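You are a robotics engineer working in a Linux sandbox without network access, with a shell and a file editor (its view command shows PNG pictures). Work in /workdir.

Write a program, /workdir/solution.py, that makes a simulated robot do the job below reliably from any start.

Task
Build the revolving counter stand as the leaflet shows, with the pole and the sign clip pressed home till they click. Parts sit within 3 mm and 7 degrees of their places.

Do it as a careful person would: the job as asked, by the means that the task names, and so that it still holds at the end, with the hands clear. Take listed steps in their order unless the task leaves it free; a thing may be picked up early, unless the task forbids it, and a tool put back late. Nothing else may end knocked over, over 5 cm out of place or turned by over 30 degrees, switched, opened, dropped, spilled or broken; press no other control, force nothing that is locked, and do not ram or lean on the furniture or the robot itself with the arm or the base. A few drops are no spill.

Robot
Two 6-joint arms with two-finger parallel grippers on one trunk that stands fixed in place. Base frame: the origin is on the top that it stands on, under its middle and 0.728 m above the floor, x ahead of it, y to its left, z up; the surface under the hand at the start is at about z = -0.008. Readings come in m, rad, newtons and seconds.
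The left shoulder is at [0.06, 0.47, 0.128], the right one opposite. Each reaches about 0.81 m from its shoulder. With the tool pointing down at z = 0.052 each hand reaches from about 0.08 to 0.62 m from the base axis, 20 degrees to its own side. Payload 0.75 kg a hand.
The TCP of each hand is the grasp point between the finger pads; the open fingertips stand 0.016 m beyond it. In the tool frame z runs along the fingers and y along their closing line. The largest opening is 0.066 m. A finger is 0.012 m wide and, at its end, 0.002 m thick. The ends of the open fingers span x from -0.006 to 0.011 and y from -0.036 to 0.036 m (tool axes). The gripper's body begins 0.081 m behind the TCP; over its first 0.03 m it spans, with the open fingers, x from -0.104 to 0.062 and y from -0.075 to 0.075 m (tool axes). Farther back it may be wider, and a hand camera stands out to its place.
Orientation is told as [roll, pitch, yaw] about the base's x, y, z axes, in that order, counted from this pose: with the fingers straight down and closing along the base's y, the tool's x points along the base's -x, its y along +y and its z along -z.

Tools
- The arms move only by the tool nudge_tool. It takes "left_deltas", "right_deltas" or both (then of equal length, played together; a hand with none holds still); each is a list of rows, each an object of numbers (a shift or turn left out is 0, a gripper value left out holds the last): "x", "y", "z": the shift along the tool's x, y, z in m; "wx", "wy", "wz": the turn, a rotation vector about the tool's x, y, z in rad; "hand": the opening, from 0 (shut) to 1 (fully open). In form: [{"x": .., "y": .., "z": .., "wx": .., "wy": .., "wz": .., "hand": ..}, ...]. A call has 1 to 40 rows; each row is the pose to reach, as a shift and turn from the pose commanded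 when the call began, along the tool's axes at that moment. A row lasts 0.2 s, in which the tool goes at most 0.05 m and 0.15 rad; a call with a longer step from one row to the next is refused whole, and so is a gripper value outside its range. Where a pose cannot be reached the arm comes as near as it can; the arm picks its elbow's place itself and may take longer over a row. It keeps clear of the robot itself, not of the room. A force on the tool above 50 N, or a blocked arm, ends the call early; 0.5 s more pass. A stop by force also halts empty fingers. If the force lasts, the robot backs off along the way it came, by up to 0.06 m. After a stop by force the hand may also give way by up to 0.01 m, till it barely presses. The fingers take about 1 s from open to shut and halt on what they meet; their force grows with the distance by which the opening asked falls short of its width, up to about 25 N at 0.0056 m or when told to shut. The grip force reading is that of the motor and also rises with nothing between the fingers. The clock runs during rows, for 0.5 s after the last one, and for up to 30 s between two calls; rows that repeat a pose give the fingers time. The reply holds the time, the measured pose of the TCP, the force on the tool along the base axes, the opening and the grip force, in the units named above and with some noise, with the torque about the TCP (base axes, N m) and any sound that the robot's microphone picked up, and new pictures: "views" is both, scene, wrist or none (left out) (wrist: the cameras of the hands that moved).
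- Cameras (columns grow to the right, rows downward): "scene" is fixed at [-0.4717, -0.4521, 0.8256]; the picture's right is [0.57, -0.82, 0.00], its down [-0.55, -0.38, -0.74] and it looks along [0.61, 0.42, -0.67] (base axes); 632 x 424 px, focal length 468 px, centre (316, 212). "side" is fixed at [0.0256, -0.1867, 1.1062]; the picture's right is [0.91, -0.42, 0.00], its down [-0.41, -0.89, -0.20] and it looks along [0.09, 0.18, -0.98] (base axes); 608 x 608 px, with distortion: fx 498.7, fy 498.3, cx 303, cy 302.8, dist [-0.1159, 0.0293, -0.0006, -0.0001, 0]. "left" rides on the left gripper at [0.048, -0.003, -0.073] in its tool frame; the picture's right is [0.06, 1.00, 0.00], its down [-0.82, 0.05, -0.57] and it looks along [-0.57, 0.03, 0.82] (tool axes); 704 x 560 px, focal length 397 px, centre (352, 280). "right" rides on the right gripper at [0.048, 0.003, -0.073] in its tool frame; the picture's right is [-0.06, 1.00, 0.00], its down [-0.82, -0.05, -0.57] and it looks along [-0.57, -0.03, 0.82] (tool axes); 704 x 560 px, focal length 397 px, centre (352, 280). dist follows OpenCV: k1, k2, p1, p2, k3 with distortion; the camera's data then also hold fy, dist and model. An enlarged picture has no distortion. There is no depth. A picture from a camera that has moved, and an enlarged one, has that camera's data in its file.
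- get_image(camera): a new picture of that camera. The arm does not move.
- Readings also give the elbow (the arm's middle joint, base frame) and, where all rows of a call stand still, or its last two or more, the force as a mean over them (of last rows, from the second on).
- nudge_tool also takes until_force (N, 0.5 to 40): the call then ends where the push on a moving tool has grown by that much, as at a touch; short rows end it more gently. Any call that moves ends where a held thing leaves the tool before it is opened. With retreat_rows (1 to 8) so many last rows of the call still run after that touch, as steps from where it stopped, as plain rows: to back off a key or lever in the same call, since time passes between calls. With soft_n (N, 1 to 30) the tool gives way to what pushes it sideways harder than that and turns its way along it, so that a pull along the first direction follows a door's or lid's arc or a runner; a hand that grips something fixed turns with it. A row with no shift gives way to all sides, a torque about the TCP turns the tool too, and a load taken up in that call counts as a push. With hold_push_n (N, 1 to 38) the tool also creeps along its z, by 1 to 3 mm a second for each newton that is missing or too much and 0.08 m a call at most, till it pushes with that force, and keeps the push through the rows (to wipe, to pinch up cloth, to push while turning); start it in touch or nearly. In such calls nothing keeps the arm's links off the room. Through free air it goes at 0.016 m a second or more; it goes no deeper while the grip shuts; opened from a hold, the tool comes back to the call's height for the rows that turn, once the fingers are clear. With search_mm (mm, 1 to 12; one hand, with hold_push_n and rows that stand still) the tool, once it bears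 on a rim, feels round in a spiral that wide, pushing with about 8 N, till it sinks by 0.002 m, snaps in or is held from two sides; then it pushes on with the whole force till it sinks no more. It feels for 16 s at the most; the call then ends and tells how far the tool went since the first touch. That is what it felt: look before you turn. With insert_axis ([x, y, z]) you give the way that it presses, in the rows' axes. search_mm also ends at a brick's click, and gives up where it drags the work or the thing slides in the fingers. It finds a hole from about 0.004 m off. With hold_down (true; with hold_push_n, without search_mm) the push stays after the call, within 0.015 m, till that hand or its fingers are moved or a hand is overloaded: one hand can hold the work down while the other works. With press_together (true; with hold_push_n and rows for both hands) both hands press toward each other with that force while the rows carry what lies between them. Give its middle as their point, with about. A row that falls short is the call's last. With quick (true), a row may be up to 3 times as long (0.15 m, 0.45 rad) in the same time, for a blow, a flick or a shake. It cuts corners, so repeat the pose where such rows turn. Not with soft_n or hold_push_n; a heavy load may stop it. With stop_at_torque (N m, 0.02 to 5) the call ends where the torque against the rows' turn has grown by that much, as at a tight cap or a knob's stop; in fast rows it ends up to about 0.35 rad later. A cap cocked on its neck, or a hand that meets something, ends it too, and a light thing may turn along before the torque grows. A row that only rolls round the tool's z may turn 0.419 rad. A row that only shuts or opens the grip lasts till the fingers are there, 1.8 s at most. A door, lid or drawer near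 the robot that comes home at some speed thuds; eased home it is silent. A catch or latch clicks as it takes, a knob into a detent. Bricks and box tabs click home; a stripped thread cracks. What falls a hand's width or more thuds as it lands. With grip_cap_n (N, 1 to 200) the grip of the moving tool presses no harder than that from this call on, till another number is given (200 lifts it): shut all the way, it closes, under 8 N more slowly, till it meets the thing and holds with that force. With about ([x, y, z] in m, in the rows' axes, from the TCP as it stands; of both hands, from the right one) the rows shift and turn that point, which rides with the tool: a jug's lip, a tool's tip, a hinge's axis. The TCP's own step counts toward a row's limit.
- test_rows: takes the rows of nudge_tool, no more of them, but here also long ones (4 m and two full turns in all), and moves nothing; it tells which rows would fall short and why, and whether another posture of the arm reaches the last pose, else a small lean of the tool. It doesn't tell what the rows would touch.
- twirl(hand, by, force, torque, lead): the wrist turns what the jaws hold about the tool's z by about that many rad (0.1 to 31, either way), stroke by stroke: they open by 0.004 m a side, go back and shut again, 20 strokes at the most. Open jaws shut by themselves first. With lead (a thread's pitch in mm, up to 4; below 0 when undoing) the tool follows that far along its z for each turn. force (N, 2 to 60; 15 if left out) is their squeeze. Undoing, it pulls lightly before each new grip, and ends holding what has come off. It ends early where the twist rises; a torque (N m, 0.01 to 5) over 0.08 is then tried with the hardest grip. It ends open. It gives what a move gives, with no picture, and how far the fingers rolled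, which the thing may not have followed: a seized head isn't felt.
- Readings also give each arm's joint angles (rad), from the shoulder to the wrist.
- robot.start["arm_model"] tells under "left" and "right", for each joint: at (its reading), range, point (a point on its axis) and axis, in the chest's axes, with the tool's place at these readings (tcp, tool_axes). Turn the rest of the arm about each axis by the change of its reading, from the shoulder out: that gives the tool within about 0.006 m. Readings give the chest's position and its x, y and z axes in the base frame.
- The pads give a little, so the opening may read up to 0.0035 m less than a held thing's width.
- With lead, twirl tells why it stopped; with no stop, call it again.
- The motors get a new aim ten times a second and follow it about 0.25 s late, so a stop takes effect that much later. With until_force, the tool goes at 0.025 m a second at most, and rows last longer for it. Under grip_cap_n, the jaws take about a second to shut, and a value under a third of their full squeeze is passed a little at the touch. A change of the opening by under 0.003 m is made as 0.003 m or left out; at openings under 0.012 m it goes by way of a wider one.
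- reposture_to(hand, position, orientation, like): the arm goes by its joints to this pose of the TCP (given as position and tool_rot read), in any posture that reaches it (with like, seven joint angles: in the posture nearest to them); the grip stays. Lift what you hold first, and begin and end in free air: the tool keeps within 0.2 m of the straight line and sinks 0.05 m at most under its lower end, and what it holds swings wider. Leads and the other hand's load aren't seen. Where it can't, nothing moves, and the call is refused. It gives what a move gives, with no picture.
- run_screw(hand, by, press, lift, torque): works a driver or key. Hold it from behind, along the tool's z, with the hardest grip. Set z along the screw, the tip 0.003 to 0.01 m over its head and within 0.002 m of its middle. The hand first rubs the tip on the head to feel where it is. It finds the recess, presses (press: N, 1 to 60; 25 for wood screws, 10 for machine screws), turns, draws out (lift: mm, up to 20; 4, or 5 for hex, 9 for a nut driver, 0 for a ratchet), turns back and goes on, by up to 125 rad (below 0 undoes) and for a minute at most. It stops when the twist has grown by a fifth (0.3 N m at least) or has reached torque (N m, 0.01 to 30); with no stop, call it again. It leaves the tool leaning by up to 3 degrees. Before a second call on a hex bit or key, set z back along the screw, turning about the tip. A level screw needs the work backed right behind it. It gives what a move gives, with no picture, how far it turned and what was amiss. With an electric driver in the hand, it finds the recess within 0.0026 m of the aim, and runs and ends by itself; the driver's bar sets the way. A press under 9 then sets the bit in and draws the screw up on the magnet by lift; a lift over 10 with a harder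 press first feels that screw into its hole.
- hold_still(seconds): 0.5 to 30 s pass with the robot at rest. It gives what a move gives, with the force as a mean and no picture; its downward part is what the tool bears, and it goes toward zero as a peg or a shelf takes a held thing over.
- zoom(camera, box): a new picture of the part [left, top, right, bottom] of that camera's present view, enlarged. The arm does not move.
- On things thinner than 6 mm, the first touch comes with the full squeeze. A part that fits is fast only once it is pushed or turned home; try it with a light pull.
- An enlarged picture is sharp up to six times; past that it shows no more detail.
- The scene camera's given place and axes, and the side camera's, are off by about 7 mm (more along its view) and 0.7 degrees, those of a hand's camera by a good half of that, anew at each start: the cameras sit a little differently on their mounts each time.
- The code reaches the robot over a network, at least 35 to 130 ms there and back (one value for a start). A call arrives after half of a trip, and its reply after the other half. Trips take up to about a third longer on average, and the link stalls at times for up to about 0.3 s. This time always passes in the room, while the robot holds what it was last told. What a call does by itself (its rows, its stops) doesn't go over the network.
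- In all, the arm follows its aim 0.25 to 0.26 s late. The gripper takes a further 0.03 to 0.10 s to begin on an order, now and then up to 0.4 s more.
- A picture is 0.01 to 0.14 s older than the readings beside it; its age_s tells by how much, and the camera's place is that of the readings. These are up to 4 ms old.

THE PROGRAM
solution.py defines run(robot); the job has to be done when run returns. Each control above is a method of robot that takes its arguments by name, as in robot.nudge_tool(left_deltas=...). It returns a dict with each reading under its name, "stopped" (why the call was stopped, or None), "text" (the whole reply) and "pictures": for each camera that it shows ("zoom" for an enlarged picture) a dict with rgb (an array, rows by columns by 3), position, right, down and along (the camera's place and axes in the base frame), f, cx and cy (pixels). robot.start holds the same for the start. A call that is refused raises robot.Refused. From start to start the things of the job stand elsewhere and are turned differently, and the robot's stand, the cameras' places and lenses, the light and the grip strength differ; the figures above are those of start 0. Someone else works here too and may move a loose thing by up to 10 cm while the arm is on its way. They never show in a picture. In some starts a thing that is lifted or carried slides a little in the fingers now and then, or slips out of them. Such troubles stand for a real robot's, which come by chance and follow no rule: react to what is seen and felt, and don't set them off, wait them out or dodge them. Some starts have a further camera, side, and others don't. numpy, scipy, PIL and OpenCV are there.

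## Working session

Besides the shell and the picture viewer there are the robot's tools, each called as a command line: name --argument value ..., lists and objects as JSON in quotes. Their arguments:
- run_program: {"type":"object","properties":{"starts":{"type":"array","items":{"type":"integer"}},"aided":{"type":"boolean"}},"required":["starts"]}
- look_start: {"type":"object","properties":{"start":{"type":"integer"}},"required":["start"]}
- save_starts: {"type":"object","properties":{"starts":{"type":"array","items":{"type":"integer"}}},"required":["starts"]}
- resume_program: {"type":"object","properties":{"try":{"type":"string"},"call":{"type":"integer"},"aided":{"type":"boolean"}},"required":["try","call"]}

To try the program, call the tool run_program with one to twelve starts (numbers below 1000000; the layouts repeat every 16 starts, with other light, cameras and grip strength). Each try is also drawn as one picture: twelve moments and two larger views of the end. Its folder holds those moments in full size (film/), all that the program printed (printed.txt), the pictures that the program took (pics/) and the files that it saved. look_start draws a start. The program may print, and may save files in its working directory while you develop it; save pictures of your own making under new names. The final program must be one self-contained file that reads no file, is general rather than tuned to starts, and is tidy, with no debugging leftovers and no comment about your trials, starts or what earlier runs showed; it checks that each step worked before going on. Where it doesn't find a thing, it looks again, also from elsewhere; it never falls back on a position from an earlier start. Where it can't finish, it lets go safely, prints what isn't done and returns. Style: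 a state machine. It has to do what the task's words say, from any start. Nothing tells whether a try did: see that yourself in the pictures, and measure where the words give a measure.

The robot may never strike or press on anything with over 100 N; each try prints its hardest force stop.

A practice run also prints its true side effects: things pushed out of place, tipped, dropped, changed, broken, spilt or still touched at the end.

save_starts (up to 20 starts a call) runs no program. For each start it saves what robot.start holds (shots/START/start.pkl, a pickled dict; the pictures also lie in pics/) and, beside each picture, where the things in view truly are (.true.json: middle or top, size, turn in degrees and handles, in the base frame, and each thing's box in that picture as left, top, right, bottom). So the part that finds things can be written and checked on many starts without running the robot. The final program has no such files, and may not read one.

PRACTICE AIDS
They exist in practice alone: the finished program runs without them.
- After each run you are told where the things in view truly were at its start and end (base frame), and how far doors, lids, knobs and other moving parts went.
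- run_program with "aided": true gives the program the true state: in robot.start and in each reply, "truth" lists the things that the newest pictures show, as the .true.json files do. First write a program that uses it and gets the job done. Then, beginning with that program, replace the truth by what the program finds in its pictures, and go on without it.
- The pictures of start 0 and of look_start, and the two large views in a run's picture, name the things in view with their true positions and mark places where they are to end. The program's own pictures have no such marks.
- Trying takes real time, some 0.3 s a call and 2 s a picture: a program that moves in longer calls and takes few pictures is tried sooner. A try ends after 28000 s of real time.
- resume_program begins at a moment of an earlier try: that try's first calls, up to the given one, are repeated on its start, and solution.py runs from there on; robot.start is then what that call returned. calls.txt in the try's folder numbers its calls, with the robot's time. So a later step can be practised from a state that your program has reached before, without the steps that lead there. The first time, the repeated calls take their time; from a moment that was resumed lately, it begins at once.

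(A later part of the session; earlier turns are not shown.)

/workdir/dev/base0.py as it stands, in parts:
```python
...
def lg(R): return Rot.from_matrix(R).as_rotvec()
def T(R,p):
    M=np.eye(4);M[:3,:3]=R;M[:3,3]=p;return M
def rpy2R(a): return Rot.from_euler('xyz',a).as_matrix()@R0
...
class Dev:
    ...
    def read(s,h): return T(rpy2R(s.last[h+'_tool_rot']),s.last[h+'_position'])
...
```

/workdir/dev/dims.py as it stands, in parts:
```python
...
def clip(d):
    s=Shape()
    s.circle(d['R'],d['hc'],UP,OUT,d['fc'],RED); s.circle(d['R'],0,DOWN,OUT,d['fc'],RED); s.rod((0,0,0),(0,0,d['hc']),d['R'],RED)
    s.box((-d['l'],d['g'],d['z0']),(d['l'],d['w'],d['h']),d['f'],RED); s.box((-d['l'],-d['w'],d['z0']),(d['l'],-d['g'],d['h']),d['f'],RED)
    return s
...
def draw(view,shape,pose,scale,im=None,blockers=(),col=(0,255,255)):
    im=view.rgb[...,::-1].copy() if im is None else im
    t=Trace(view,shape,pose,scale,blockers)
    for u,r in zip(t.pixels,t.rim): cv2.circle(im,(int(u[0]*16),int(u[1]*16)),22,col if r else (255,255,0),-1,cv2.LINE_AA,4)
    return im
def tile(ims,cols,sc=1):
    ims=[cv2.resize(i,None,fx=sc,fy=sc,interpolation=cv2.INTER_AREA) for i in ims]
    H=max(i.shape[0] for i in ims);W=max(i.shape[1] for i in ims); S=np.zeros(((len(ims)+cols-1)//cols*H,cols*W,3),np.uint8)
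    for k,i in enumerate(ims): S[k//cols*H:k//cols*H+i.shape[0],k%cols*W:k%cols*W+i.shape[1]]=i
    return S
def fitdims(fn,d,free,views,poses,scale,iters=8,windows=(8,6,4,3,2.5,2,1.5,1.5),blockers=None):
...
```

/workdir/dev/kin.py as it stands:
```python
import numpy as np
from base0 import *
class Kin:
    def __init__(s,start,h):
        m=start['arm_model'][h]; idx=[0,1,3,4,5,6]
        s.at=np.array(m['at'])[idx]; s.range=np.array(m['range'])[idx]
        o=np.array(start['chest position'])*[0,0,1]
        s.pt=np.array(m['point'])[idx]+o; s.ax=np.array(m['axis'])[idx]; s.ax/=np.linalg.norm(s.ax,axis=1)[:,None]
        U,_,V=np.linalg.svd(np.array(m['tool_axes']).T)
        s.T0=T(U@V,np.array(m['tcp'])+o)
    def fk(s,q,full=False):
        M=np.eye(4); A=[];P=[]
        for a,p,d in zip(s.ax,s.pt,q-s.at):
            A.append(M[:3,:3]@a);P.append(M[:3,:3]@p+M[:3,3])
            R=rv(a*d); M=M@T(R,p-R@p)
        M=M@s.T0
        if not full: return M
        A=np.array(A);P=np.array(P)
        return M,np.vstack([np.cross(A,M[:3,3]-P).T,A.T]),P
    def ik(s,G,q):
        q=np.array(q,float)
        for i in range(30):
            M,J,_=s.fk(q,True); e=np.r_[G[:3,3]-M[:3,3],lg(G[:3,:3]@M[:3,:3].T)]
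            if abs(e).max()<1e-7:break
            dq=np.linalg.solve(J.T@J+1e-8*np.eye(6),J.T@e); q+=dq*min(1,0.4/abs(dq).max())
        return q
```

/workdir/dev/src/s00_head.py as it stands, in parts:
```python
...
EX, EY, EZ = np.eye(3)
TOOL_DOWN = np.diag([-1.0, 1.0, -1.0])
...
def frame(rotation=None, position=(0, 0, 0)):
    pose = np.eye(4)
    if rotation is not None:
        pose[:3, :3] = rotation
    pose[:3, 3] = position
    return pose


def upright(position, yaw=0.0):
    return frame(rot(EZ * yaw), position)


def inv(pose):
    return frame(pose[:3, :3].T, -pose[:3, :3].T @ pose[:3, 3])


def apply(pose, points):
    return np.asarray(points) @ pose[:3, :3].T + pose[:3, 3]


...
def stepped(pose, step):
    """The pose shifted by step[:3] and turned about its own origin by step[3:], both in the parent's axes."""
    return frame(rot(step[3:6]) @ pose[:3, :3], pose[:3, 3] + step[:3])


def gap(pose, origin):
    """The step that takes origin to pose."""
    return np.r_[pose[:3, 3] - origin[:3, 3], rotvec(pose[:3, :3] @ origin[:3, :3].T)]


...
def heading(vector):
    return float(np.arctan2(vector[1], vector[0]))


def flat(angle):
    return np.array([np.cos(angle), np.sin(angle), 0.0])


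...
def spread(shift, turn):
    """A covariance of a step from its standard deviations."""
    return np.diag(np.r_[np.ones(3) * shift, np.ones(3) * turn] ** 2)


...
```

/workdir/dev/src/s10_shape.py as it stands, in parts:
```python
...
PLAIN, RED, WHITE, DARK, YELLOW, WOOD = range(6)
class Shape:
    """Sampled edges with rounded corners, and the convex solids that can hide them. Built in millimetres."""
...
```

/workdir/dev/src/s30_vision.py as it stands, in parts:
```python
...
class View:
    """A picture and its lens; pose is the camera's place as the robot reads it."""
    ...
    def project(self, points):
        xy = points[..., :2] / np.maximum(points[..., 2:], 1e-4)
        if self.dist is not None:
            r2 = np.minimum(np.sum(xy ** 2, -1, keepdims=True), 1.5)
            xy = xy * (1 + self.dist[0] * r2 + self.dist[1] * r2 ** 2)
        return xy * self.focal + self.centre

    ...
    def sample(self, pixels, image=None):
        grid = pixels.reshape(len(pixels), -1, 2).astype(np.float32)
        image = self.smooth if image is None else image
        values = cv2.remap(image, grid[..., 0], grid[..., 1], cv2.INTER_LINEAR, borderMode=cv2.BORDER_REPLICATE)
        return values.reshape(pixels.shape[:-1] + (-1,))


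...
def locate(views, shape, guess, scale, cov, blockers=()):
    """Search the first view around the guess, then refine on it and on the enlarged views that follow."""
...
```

```bash
cd /workdir/dev; cat > f4.py <<'EOF'
from kin import *
log,pics,start=pickle.load(open(f'../runs/008_start0/data.pkl','rb'))
h='right';K=Kin(start,h)
def qof(r):
    q0=np.array(r[h+'_joint angles'])[[0,1,3,4,5,6]]; M,J,_=K.fk(q0,True); G=T(rpy2R(r[h+'_tool_rot']),r[h+'_position'])
    e=np.r_[G[:3,3]-M[:3,3],lg(G[:3,:3]@M[:3,:3].T)]; W=np.diag([1/0.1e-3]*3+[1/1e-3]*3)**2
    return q0+np.linalg.solve(J.T@W@J+np.eye(6)/0.53e-3**2,J.T@W@e)
D=[]
for tag,r,cmd in log[3:]:
    q=qof(r); D.append((tag,q,K.ik(cmd[h],q)-q,np.r_[r[h+'_contact_force'],r[h+'_wrist_torque']],K.fk(q,True)[1]))
F=[d for d in D if d[0] in('st','fast','slow')]
L=np.array([d[2] for d in F]); W=np.array([d[3] for d in F]); A=np.c_[L,np.ones(len(L))]
c=np.linalg.lstsq(A,W,rcond=None)[0]; print('wrench per lag (rows joints)\n',c.round(1),'\nres',(W-A@c).std(0))
J=F[0][4]; print('J\n',J.round(3)); print('J^T W per lag\n',(c[:6]@J).round(1))
print('pinv Jv^T\n',np.linalg.pinv(J[:3].T).T.round(2)); print('inv J3^T\n',np.linalg.inv(J[:3,:3].T).T.round(2))
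P=[d for d in D if d[0]=='press'][4:9]
for a,b in zip(P,P[1:]): print(((b[2]-a[2])*1e3).round(1),(b[4].T@(b[3]-a[3])).round(2))
print(((P[-1][2]-P[0][2])*1e3).round(1),(P[0][4].T@(P[-1][3]-P[0][3])).round(2)); print(P[0][4].round(3))
EOF
python3 f4.py
```

```text
wrench per lag (rows joints)
 [[ 204.5 -214.4 -176.3   18.7   -7.5    2.2]
 [-116.4 -465.2   32.9   -0.2   -0.8   -0.5]
 [ 188.8  925.8  672.7    1.4   -0.     0.2]
 [  32.5 -115.9 -123.4    9.7  -15.7    4.3]
 [ 109.8  481.2  167.8   34.6   -5.9    0.7]
 [  23.3   72.7   35.1  -10.3   -5.2    4.7]
 [  -0.7   -1.1    5.1    0.    -0.    -0. ]] 
res [0.8669 3.6254 2.4275 0.2184 0.0903 0.0268]
J
 [[-0.473  0.022 -0.045 -0.177 -0.044  0.   ]
 [ 0.111  0.09  -0.188  0.043 -0.179 -0.   ]
 [ 0.    -0.485 -0.376  0.002 -0.077 -0.   ]
 [ 0.    -0.972 -0.972  0.233 -0.972  0.079]
 [ 0.     0.233  0.233  0.972  0.234  0.375]
 [ 1.     0.    -0.    -0.029  0.012 -0.924]]
J^T W per lag
 [[-118.2   50.7   77.5  -48.7   23.    -3.4]
 [   2.8  -60.4   80.3    0.1   86.     0.2]
 [  13.9 -240.4 -437.1    7.7 -227.1   -0.1]
 [ -24.    37.1   53.7  -24.1   15.7   -9.1]
 [   2.3  -70.7 -193.5    3.7 -138.9   -0.2]
 [   1.8   -1.2  -19.1   -8.5   -7.9   -7.1]]
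pinv Jv^T
 [[-1.76  0.42 -0.  ]
 [ 0.44  1.88 -1.48]
 [-0.46 -1.96 -0.76]
 [-0.66  0.17  0.  ]
 [-0.54 -2.27  0.06]
 [ 0.   -0.    0.  ]]
inv J3^T
 [[-2.    0.48  0.  ]
 [ 0.67  2.85 -1.5 ]
 [-0.86 -3.67 -0.72]]
[ 0.8  8.4  2.3  2.8 -9.7 -3.6] [-0.52 -3.57 -0.49 -0.01  0.53  0.05]
[ 1.3 11.6 -3.8 -5.2 -2.   6.4] [ 0.11 -3.4  -0.19  0.07  0.63  0.03]
[ 0.7 11.1 -1.5  0.5 -5.9 -3.2] [-0.38 -2.22  0.46 -0.07  0.66  0.03]
[ 1.1 10.4 -0.9  1.1 -6.  -1.3] [-0.3  -2.41  0.59 -0.06  0.77  0.04]
[  3.9  41.6  -3.9  -0.7 -23.6  -1.6] [ -1.09 -11.61   0.37  -0.08   2.65   0.15]
[[-0.39  -0.063 -0.205 -0.056 -0.147  0.   ]
 [ 0.209 -0.101 -0.329  0.058 -0.118 -0.   ]
 [ 0.    -0.442 -0.296  0.021 -0.066 -0.   ]
 [ 0.    -0.848 -0.848  0.385 -0.67   0.083]
 [ 0.     0.529  0.529  0.616  0.698  0.407]
 [ 1.     0.     0.    -0.687  0.251 -0.91 ]]
```

```bash
cd /workdir/dev; cat > g1.py <<'EOF'
from dims import *
import glob
ims=[]
for s in range(16):
    st=pickle.load(open(f'../shots/{s}/start.pkl','rb'))
    tr={}
    for f in glob.glob(f'../shots/{s}/pics/*.true.json'):
        for t in json.load(open(f))['things']: tr[t['name']]=t
    L=tr['leaflet']; n=flat(np.radians(L['yaw'])-np.pi/2); c=np.array(L['centre'])
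    d=lambda k: round(float((np.array(tr[k]['centre'])-c)@n-L['size'][1]/2),3)
    print(s,L['centre'],L['size'],L['yaw'],'card',d('sign card'),'clip',d('sign clip'),'foot',d('cast stand foot'),'s',round(tr['stand pole']['size'][2]/0.25,3),tr['carton of carded spares']['centre'][:2], sorted(set(tr)-{'leaflet','sign card','sign clip','cast stand foot','stand pole','carton of carded spares','hook hub','bearing ring','display hook'}))
    if s in(0,3,6,9):
        v=View(st['pictures']['side']); z=L['foot_top_z'][0]
        X,Y=np.meshgrid(np.arange(0.6,-0.3,-0.0018),np.arange(0.7,-0.7,-0.0018),indexing='ij'); P=np.stack([X,Y,X*0+z],-1)
        im=v.sample(v.project(apply(inv(v.pose),P))).astype(np.uint8)[...,::-1].copy()
        for k in range(-3,7): cv2.line(im,(0,int((0.6-k/10)/0.0018)),(2000,int((0.6-k/10)/0.0018)),(0,255,255) if k==0 else (0,120,120),1)
        for k in range(-7,8): cv2.line(im,(int((0.7-k/10)/0.0018),0),(int((0.7-k/10)/0.0018),2000),(0,255,255) if k==0 else (0,120,120),1)
        ims.append(im); print('   cam',v.pose[:3,3])
cv2.imwrite('m.png',tile(ims,2))
EOF
python3 g1.py
```

```text
0 [0.423, -0.351, 0.134] [0.449, 0.206, 0.284] -101.0 card 0.09 clip 0.187 foot 0.209 s 0.94 [0.552, 0.533] []
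   cam [ 0.0256 -0.1867  1.1062]
1 [0.452, -0.208, 0.125] [0.422, 0.193, 0.266] -92.0 card 0.097 clip 0.242 foot 0.21 s 0.976 [0.451, 0.58] []
2 [0.41, -0.336, 0.136] [0.454, 0.208, 0.287] -84.0 card 0.047 clip 0.041 foot 0.084 s 1.036 [0.541, 0.529] []
3 [0.426, -0.243, 0.123] [0.421, 0.193, 0.266] -108.0 card 0.099 clip 0.205 foot 0.301 s 1.004 [0.53, 0.589] []
   cam [-0.1923 -0.0445  1.1057]
4 [0.458, -0.222, 0.122] [0.4, 0.184, 0.253] -75.0 card 0.129 clip 0.167 foot 0.113 s 1.04 [0.5, 0.542] []Traceback (most recent call last):
  File "/workdir/dev/g1.py", line 11, in <module>
    print(s,L['centre'],L['size'],L['yaw'],'card',d('sign card'),'clip',d('sign clip'),'foot',d('cast stand foot'),'s',round(tr['stand pole']['size'][2]/0.25,3),tr['carton of carded spares']['centre'][:2], sorted(set(tr)-{'leaflet','sign card','sign clip','cast stand foot','stand pole','carton of carded spares','hook hub','bearing ring','display hook'}))
                                                                                                                                                                 ~~^^^^^^^^^^^^^^^^^^^^^^^^^^^
KeyError: 'carton of carded spares'
```

View /workdir/dev/m.png

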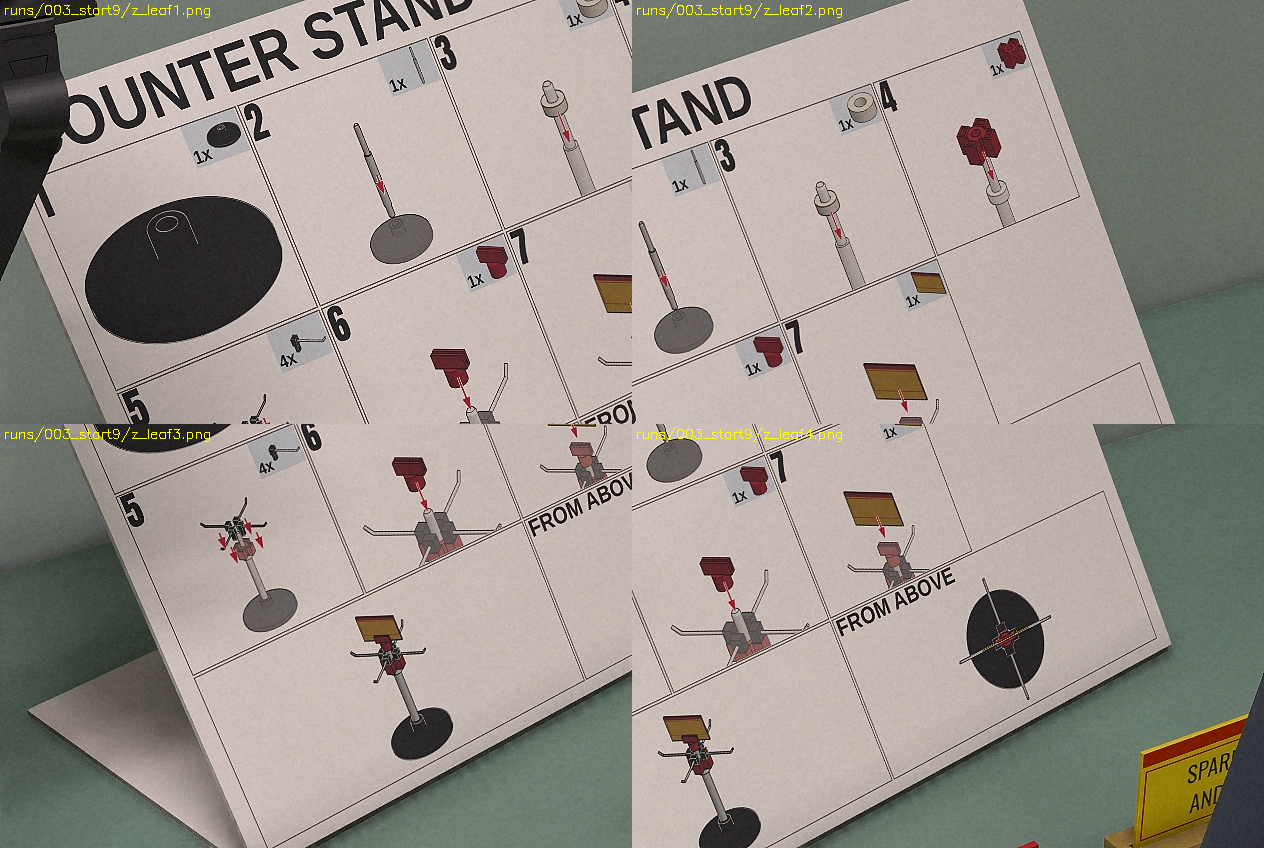

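```bash
cd /workdir/dev; sed -i "s/,tr\['carton of carded spares'\]\['centre'\]\[:2\]//" g1.py; python3 g1.py | tail -16
```

```text
3 [0.426, -0.243, 0.123] [0.421, 0.193, 0.266] -108.0 card 0.099 clip 0.205 foot 0.301 s 1.004 []
   cam [-0.1923 -0.0445  1.1057]
4 [0.458, -0.222, 0.122] [0.4, 0.184, 0.253] -75.0 card 0.129 clip 0.167 foot 0.113 s 1.04 []
5 [0.43, -0.136, 0.135] [0.439, 0.201, 0.277] -98.0 card 0.082 clip 0.144 foot 0.157 s 0.936 []
6 [0.44, -0.165, 0.132] [0.422, 0.193, 0.266] -92.0 card 0.091 clip 0.159 foot 0.191 s 1.052 []
   cam [-0.1634  0.0716  1.0979]
7 [0.409, -0.305, 0.118] [0.399, 0.183, 0.252] -76.0 card 0.092 clip -0.083 foot 0.033 s 0.952 []
8 [0.471, -0.282, 0.136] [0.436, 0.2, 0.275] -79.0 card 0.081 clip 0.118 foot 0.125 s 1.052 []
9 [0.479, -0.074, 0.134] [0.428, 0.196, 0.27] -74.0 card 0.146 clip 0.115 foot 0.132 s 1.068 []
   cam [-0.0293  0.0469  1.1133]
10 [0.465, -0.31, 0.137] [0.445, 0.204, 0.281] -107.0 card 0.125 clip 0.175 foot 0.273 s 0.944 []
11 [0.479, -0.118, 0.125] [0.395, 0.181, 0.25] -72.0 card 0.173 clip 0.18 foot 0.14 s 1.072 []
12 [0.462, -0.238, 0.121] [0.389, 0.178, 0.246] -105.0 card 0.148 clip 0.202 foot 0.254 s 0.98 []
13 [0.443, -0.221, 0.131] [0.421, 0.193, 0.266] -98.0 card 0.106 clip 0.14 foot 0.19 s 0.924 []
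14 [0.434, -0.28, 0.131] [0.444, 0.204, 0.281] -77.0 card 0.114 clip 0.104 foot 0.083 s 0.988 []
15 [0.396, -0.258, 0.121] [0.399, 0.183, 0.252] -89.0 card 0.062 clip 0.097 foot 0.129 s 1.04 []
```

View /workdir/dev/m.png

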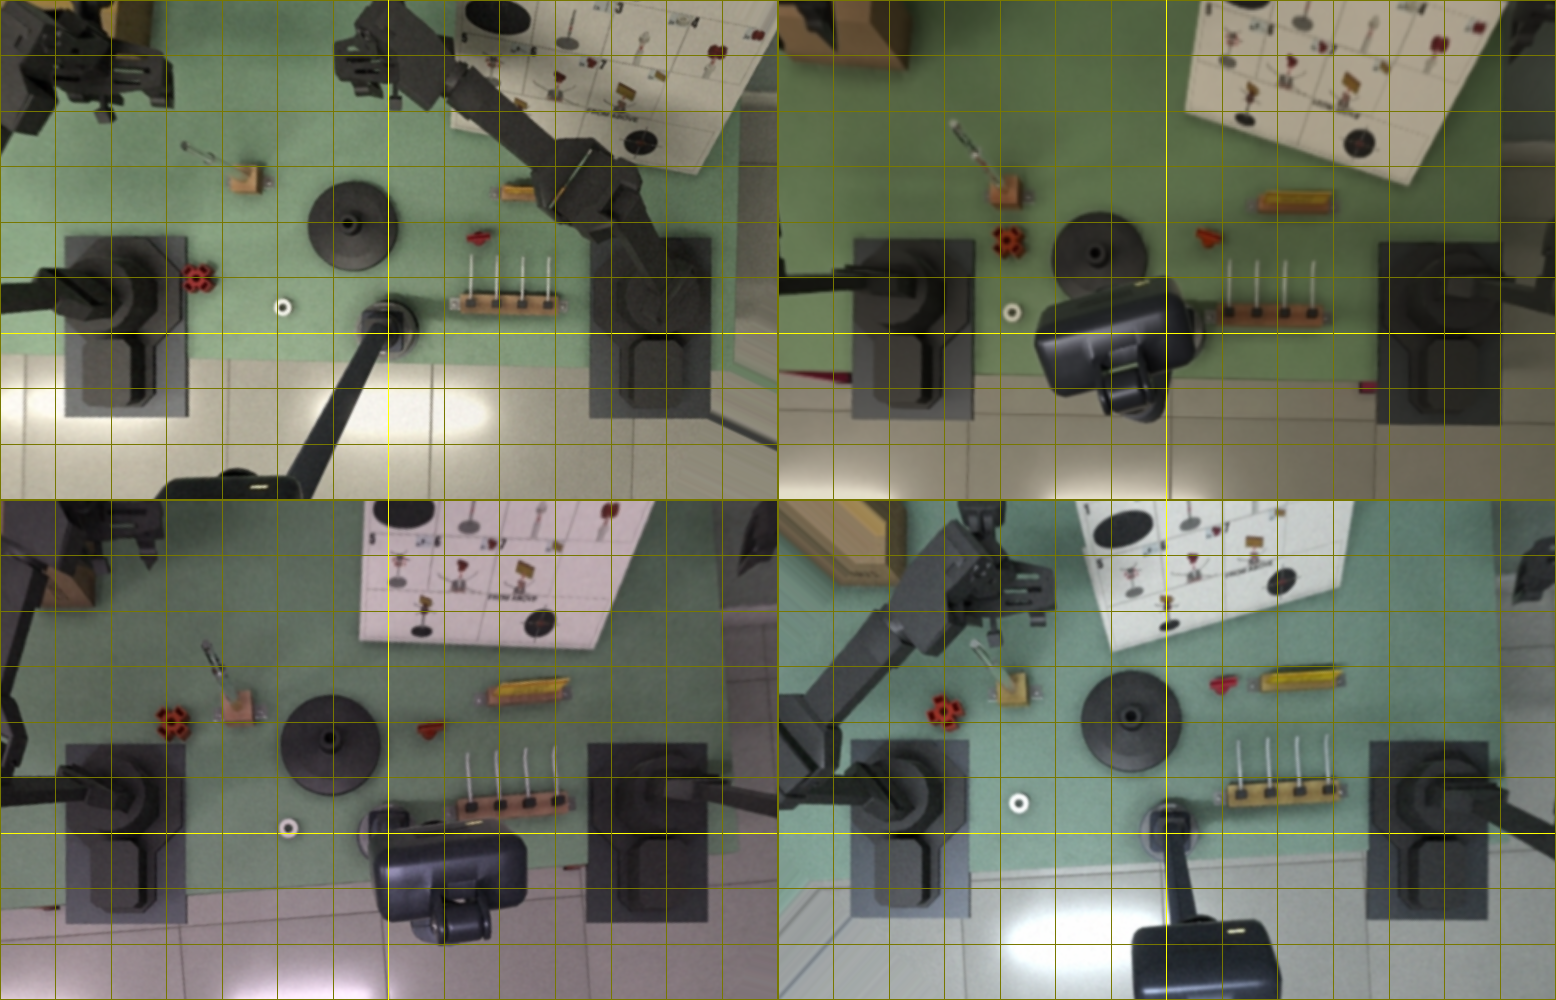

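```bash
cd /workdir/dev; cat > src/s40_chain.py <<'EOF'


# ---------------------------------------------------------------- kinematics

def spin(axis, angles):
    """Rotations about the y (1) or z (2) axis, for any array of angles."""
    i, j = (axis + 1) % 3, (axis + 2) % 3
    result = np.zeros(np.shape(angles) + (3, 3))
    result[..., axis, axis] = 1
    result[..., i, i] = result[..., j, j] = np.cos(angles)
    result[..., j, i] = np.sin(angles)
    result[..., i, j] = -result[..., j, i]
    return result


class Chain:
    """An arm with a turning base, shoulder, elbow and three-axis wrist; stretched straight up at zero angles."""

    AXES = (2, 1, 1, 2, 1, 2)

    def __init__(self, start, side):
        model = start["arm_model"][side]
        self.slots = [k for k, axis in enumerate(model["axis"]) if np.any(axis)]
        axis, point, at, limits = (np.array(model[key])[self.slots] for key in ("axis", "point", "at", "range"))
        forearm, hand = point[4] - point[2], np.array(model["tcp"]) - point[4]
        self.signs = np.sign([axis[0] @ EZ, 1, 1, axis[3] @ forearm, 1, axis[5] @ hand])
        self.low, self.high = np.sort(limits * self.signs[:, None], 1).T
        self.shoulder = point[1] + np.round(start["chest position"], 3)
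        self.upper = (spin(2, self.signs[0] * at[0]) @ spin(1, at[1])).T @ (point[2] - point[1]) * [1, 0, 1]
        self.forearm, self.hand = np.linalg.norm(forearm), np.linalg.norm(hand)

    def links(self, q):
        """The axes of the six links, and the elbow, the wrist and the TCP; q may be an array of postures."""
        axes = [spin(2, q[..., 0])]
        for k in range(1, 6):
            axes.append(axes[-1] @ spin(self.AXES[k], q[..., k]))
        elbow = self.shoulder + axes[1] @ self.upper
        wrist = elbow + axes[2][..., 2] * self.forearm
        return axes, elbow, wrist, wrist + axes[5][..., 2] * self.hand

    def pose(self, q):
        axes, _, _, tcp = self.links(q)
        return frame(axes[5], tcp)

    def joints(self, q):
        """The direction of each joint's axis and a point on it."""
        axes, elbow, wrist, _ = self.links(q)
        return (np.array([a[:, k] for a, k in zip(axes, self.AXES)]),
                np.array([self.shoulder, self.shoulder, elbow, wrist, wrist, wrist]))

    def jacobian(self, q, point):
        axes, origins = self.joints(q)
        return np.vstack([np.cross(axes, point - origins).T, axes.T])

    def weight_torque(self, q):
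        """Roughly the torque of the arm's own weight about each joint."""
        axes, origins = self.joints(q)
        centres = ((origins[1] + origins[2]) / 2, (origins[2] + origins[3]) / 2, origins[3] - 0.35 * self.hand * -axes[5])
        torque = np.zeros(6)
        for centre, weight, joints in zip(centres, (8.0, 8.0, 11.0), (2, 3, 5)):
            torque[:joints] += np.sum(np.cross(centre - origins, -weight * EZ) * axes, 1)[:joints]
        return torque

    def solve(self, pose):
        """The elbow-up posture for a tool pose, or None where the wrist is out of reach."""
        wrist = pose[:3, 3] - pose[:3, 2] * self.hand - self.shoulder
        upper, span = np.linalg.norm(self.upper), np.linalg.norm(wrist)
        bend = (span ** 2 - upper ** 2 - self.forearm ** 2) / (2 * upper * self.forearm)
        if abs(bend) > 1:
            return None
        bend, offset = np.arccos(bend), np.arctan2(self.upper[0], self.upper[2])
        lean = np.arctan2(np.hypot(*wrist[:2]), wrist[2]) - np.arctan2(self.forearm * np.sin(bend),
                                                                      upper + self.forearm * np.cos(bend))
        q = np.array([heading(wrist), lean - offset, bend + offset, 0, 0, 0])
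        rest = (spin(2, q[0]) @ spin(1, q[1] + q[2])).T @ pose[:3, :3]
        q[3:] = heading(rest[:, 2]), np.arccos(np.clip(rest[2, 2], -1, 1)), np.arctan2(rest[2, 1], -rest[2, 0])
        return q

    def slack(self, q):
        """The least angle left to a joint's stop, a stretched elbow or a straight wrist."""
        return min((q - self.low).min(), (self.high - q).min(), q[2] - 0.55, q[4] - 0.2)
EOF
sed -i 's/origins\[3\] - 0.35 \* self.hand \* -axes\[5\]/origins[3] + 0.35 * self.hand * axes[5]/' src/s40_chain.py
cat > f5.py <<'EOF'
import pickle
exec(open('src/s00_head.py').read()+open('src/s40_chain.py').read())
np.set_printoptions(precision=4, suppress=True, linewidth=200)
def pose_of(r,h): return frame(Rotation.from_euler('xyz',r[h+'_tool_rot']).as_matrix()@TOOL_DOWN,r[h+'_position'])
rows=[];E=[]
for run in ['004','005','006','007','008']:
    log,pics,start=pickle.load(open(f'../runs/{run}_start0/data.pkl','rb'))
    K={h:Chain(start,h) for h in('left','right')}; prev={h:None for h in K}; bad=set()
    if run=='004': print([(k.shoulder,k.upper,k.forearm,k.hand,k.signs) for k in K.values()])
    for tag,r,cmd in log:
        for h,k in K.items():
            if h+'_position' not in r: continue
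            if r['stopped'] or tag=='press': bad.add(h)
            q0=np.array(r[h+'_joint angles'])[k.slots]*k.signs; P=pose_of(r,h); E.append(gap(P,k.pose(q0)))
            q=k.solve(P); qc=k.solve(cmd[h])
            if q0[4]<0.25 or qc is None: prev[h]=None; continue
            if prev[h] is not None and h not in bad and run!='004':
                e=gap(cmd[h],prev[h][1]); qb=k.solve(stepped(cmd[h],-e*0.05))
                if qb is not None: rows.append((h,run,k.weight_torque(q),qc-q,q-prev[h][0],qc-qb))
            prev[h]=(q,cmd[h])
print(np.mean(E,0)*1e3,np.std(E,0)*1e3)
G,L,DQ,DE=(np.array([r[i] for r in rows]) for i in(2,3,4,5))
for j in range(6):
    ok=(abs(DQ[:,j])>0.015)&(np.sign(DQ[:,j])==np.sign(DE[:,j]))&(abs(DE[:,j])>0.0008)&(abs(L[:,j])<0.06); d=np.sign(DQ[ok,j]); g=G[ok,j]
    A=np.c_[np.ones(ok.sum()),g,d,d*abs(g)]; c=np.linalg.solve(A.T@A+1e-3*np.eye(4),A.T@L[ok,j])
    print(j,ok.sum(),'g',g.min().round(2),g.max().round(2),'c mrad',(c*1e3).round(2),'res',(np.std(L[ok,j]-A@c)*1e3).round(2))
EOF
python3 f5.py
```

```text
[(array([0.06 , 0.47 , 0.128]), array([ 0.0595, -0.    ,  0.3001]), np.float64(0.30005982736781006), np.float64(0.19980783267930213), array([-1.,  1.,  1., -1.,  1., -1.])), (array([ 0.06 , -0.47 ,  0.128]), array([ 0.0596, -0.    ,  0.3001]), np.float64(0.29993896045695695), np.float64(0.19972636280671613), array([1., 1., 1., 1., 1., 1.]))]
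[ 0.0373  0.0476 -0.0697 -0.0625 -0.1355 -0.2025] [0.2198 0.2454 0.2788 1.1781 0.9091 1.3536]
0 91 g 0.0 0.0 c mrad [1.42 0.   5.25 0.  ] res 9.81
1 111 g 0.96 9.13 c mrad [ 0.36 -2.68  8.56  1.22] res 11.23
2 119 g 3.41 4.97 c mrad [10.61 -2.99 -8.04  3.59] res 12.52
3 71 g -0.41 0.23 c mrad [ -0.28 -37.23   6.05 -15.5 ] res 11.29
4 115 g -0.3 0.49 c mrad [-4.85  8.3   4.27 -9.39] res 13.07
5 117 g 0.0 0.0 c mrad [0.95 0.   3.7  0.  ] res 13.05
```

```bash
cd /workdir/dev; cat >> f5.py <<'EOF'
print('robust')
H=np.array([r[0]+r[1] for r in rows])
for j in range(6):
    ok=(abs(DQ[:,j])>0.015)&(np.sign(DQ[:,j])==np.sign(DE[:,j]))&(abs(DE[:,j])>0.0008)&(abs(L[:,[0,3,5]]).max(1)<0.012); d=np.sign(DQ[ok,j]); g=G[ok,j]
    A=np.c_[g,d,d*abs(g)*(j in(1,2))]; w=np.ones(len(A))
    for it in range(20):
        c=np.linalg.solve(A.T@(A*w[:,None])+1e-3*np.eye(3),A.T@(w*L[ok,j])); r=L[ok,j]-A@c; w=1/(1+(r/0.004)**2)
    print(j,ok.sum(),'c mrad',(c*1e3).round(2),'mad',(1.48*np.median(abs(r))*1e3).round(2),{h:(1e3*np.median(r[H[ok]==h])).round(1) for h in sorted(set(H[ok]))})
EOF
python3 f5.py | tail -6 | sed 's/np.float64//g; s/np.str_//g'
```

```text
0 64 c mrad [0.   2.91 0.  ] mad 2.41 {('left005'): (2.0), ('left006'): (0.1), ('left007'): (1.6), ('right005'): (-1.7), ('right006'): (1.1), ('right007'): (0.0), ('right008'): (0.7)}
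1 100 c mrad [-2.86  7.55  1.37] mad 2.85 {('left005'): (2.0), ('left006'): (-0.2), ('left007'): (-61.0), ('right005'): (17.7), ('right006'): (-0.2), ('right007'): (-0.3), ('right008'): (0.1)}
2 113 c mrad [-1.47  6.24  0.4 ] mad 2.81 {('left005'): (2.8), ('left006'): (0.3), ('left007'): (188.2), ('right005'): (5.0), ('right006'): (-0.1), ('right007'): (-0.2), ('right008'): (-0.7)}
3 52 c mrad [-7.47  2.58  0.  ] mad 2.51 {('left006'): (-0.8), ('left007'): (-1.2), ('right005'): (5.0), ('right006'): (-1.6), ('right007'): (0.4), ('right008'): (-0.3)}
4 114 c mrad [-2.59  5.42  0.  ] mad 3.24 {('left005'): (-2.2), ('left006'): (-0.9), ('left007'): (-258.5), ('right005'): (-13.3), ('right006'): (-0.2), ('right007'): (0.5), ('right008'): (0.8)}
5 93 c mrad [0.   3.69 0.  ] mad 3.58 {('left005'): (5.9), ('left006'): (1.5), ('left007'): (0.8), ('right005'): (-0.4), ('right006'): (1.2), ('right007'): (-1.4), ('right008'): (1.2)}
```

```bash
cd /workdir/dev; cat > g2.py <<'EOF'
from dims import *
S=0.9405; z0=-0.0078
def box(d):
    s=Shape(); s.box((-d['a'],-d['b'],0),(d['a'],d['b'],d['h']),0.8,WOOD); return s
log,pics,start=pickle.load(open('../runs/005_start0/data.pkl','rb')); P5={p['name']:p for p in pics}
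log,pics,start=pickle.load(open('../runs/006_start0/data.pkl','rb')); P6={p['name']:p for p in pics}
ims=[]
for P,names,W,d,free in ((P5,['pole_a','pole_b','pole_i'],upright([0.266,0.249,z0],np.radians(-91)),dict(a=22,b=22,h=32),['a','b','h']),
    (P6,['hook0','hook1','hook2','hook3'],upright([0.047,-0.217,z0],np.radians(-1)),dict(a=16,b=96,h=24),['a','b','h']),
    (P6,['card0','card1','card2'],upright([0.244,-0.26,z0],np.radians(-91)),dict(a=63,b=13,h=16),['a','b','h'])):
    views=[View(P[n]) for n in names]; poses=[]
    for v in views:
        f=locate([v],box(d),inv(v.pose)@W,S,spread(0.012,0.05)); poses.append(f.pose)
    if d['a']==22: free=['b','h']
    else: free=['b','h'] if d['a']>50 else ['a','h']
    d,poses=fitdims(box,d,free,views,poses,S,windows=(10,8,6,4,3,2,1.5,1.5))
    for v,p in list(zip(views,poses))[:3]:
        im=draw(v,box(d),p,S); u=v.project(p[:3,3]).astype(int); x=int(np.clip(u[0]-220,0,264)); y=int(np.clip(u[1]-150,0,260)); ims.append(im[y:y+300,x:x+440])
cv2.imwrite('m.png',tile(ims,3,1))
EOF
python3 g2.py
```

```text
box {'b': (22.63, 0.1), 'h': (32.64, 0.36)} [0.82 0.76 0.87]
box {'a': (18.69, 0.03), 'h': (26.91, 0.09)} [0.74 0.79 0.9  0.88]
box {'b': (13.52, 0.03), 'h': (6.98, 0.88)} [0.86 0.69 0.94]
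```

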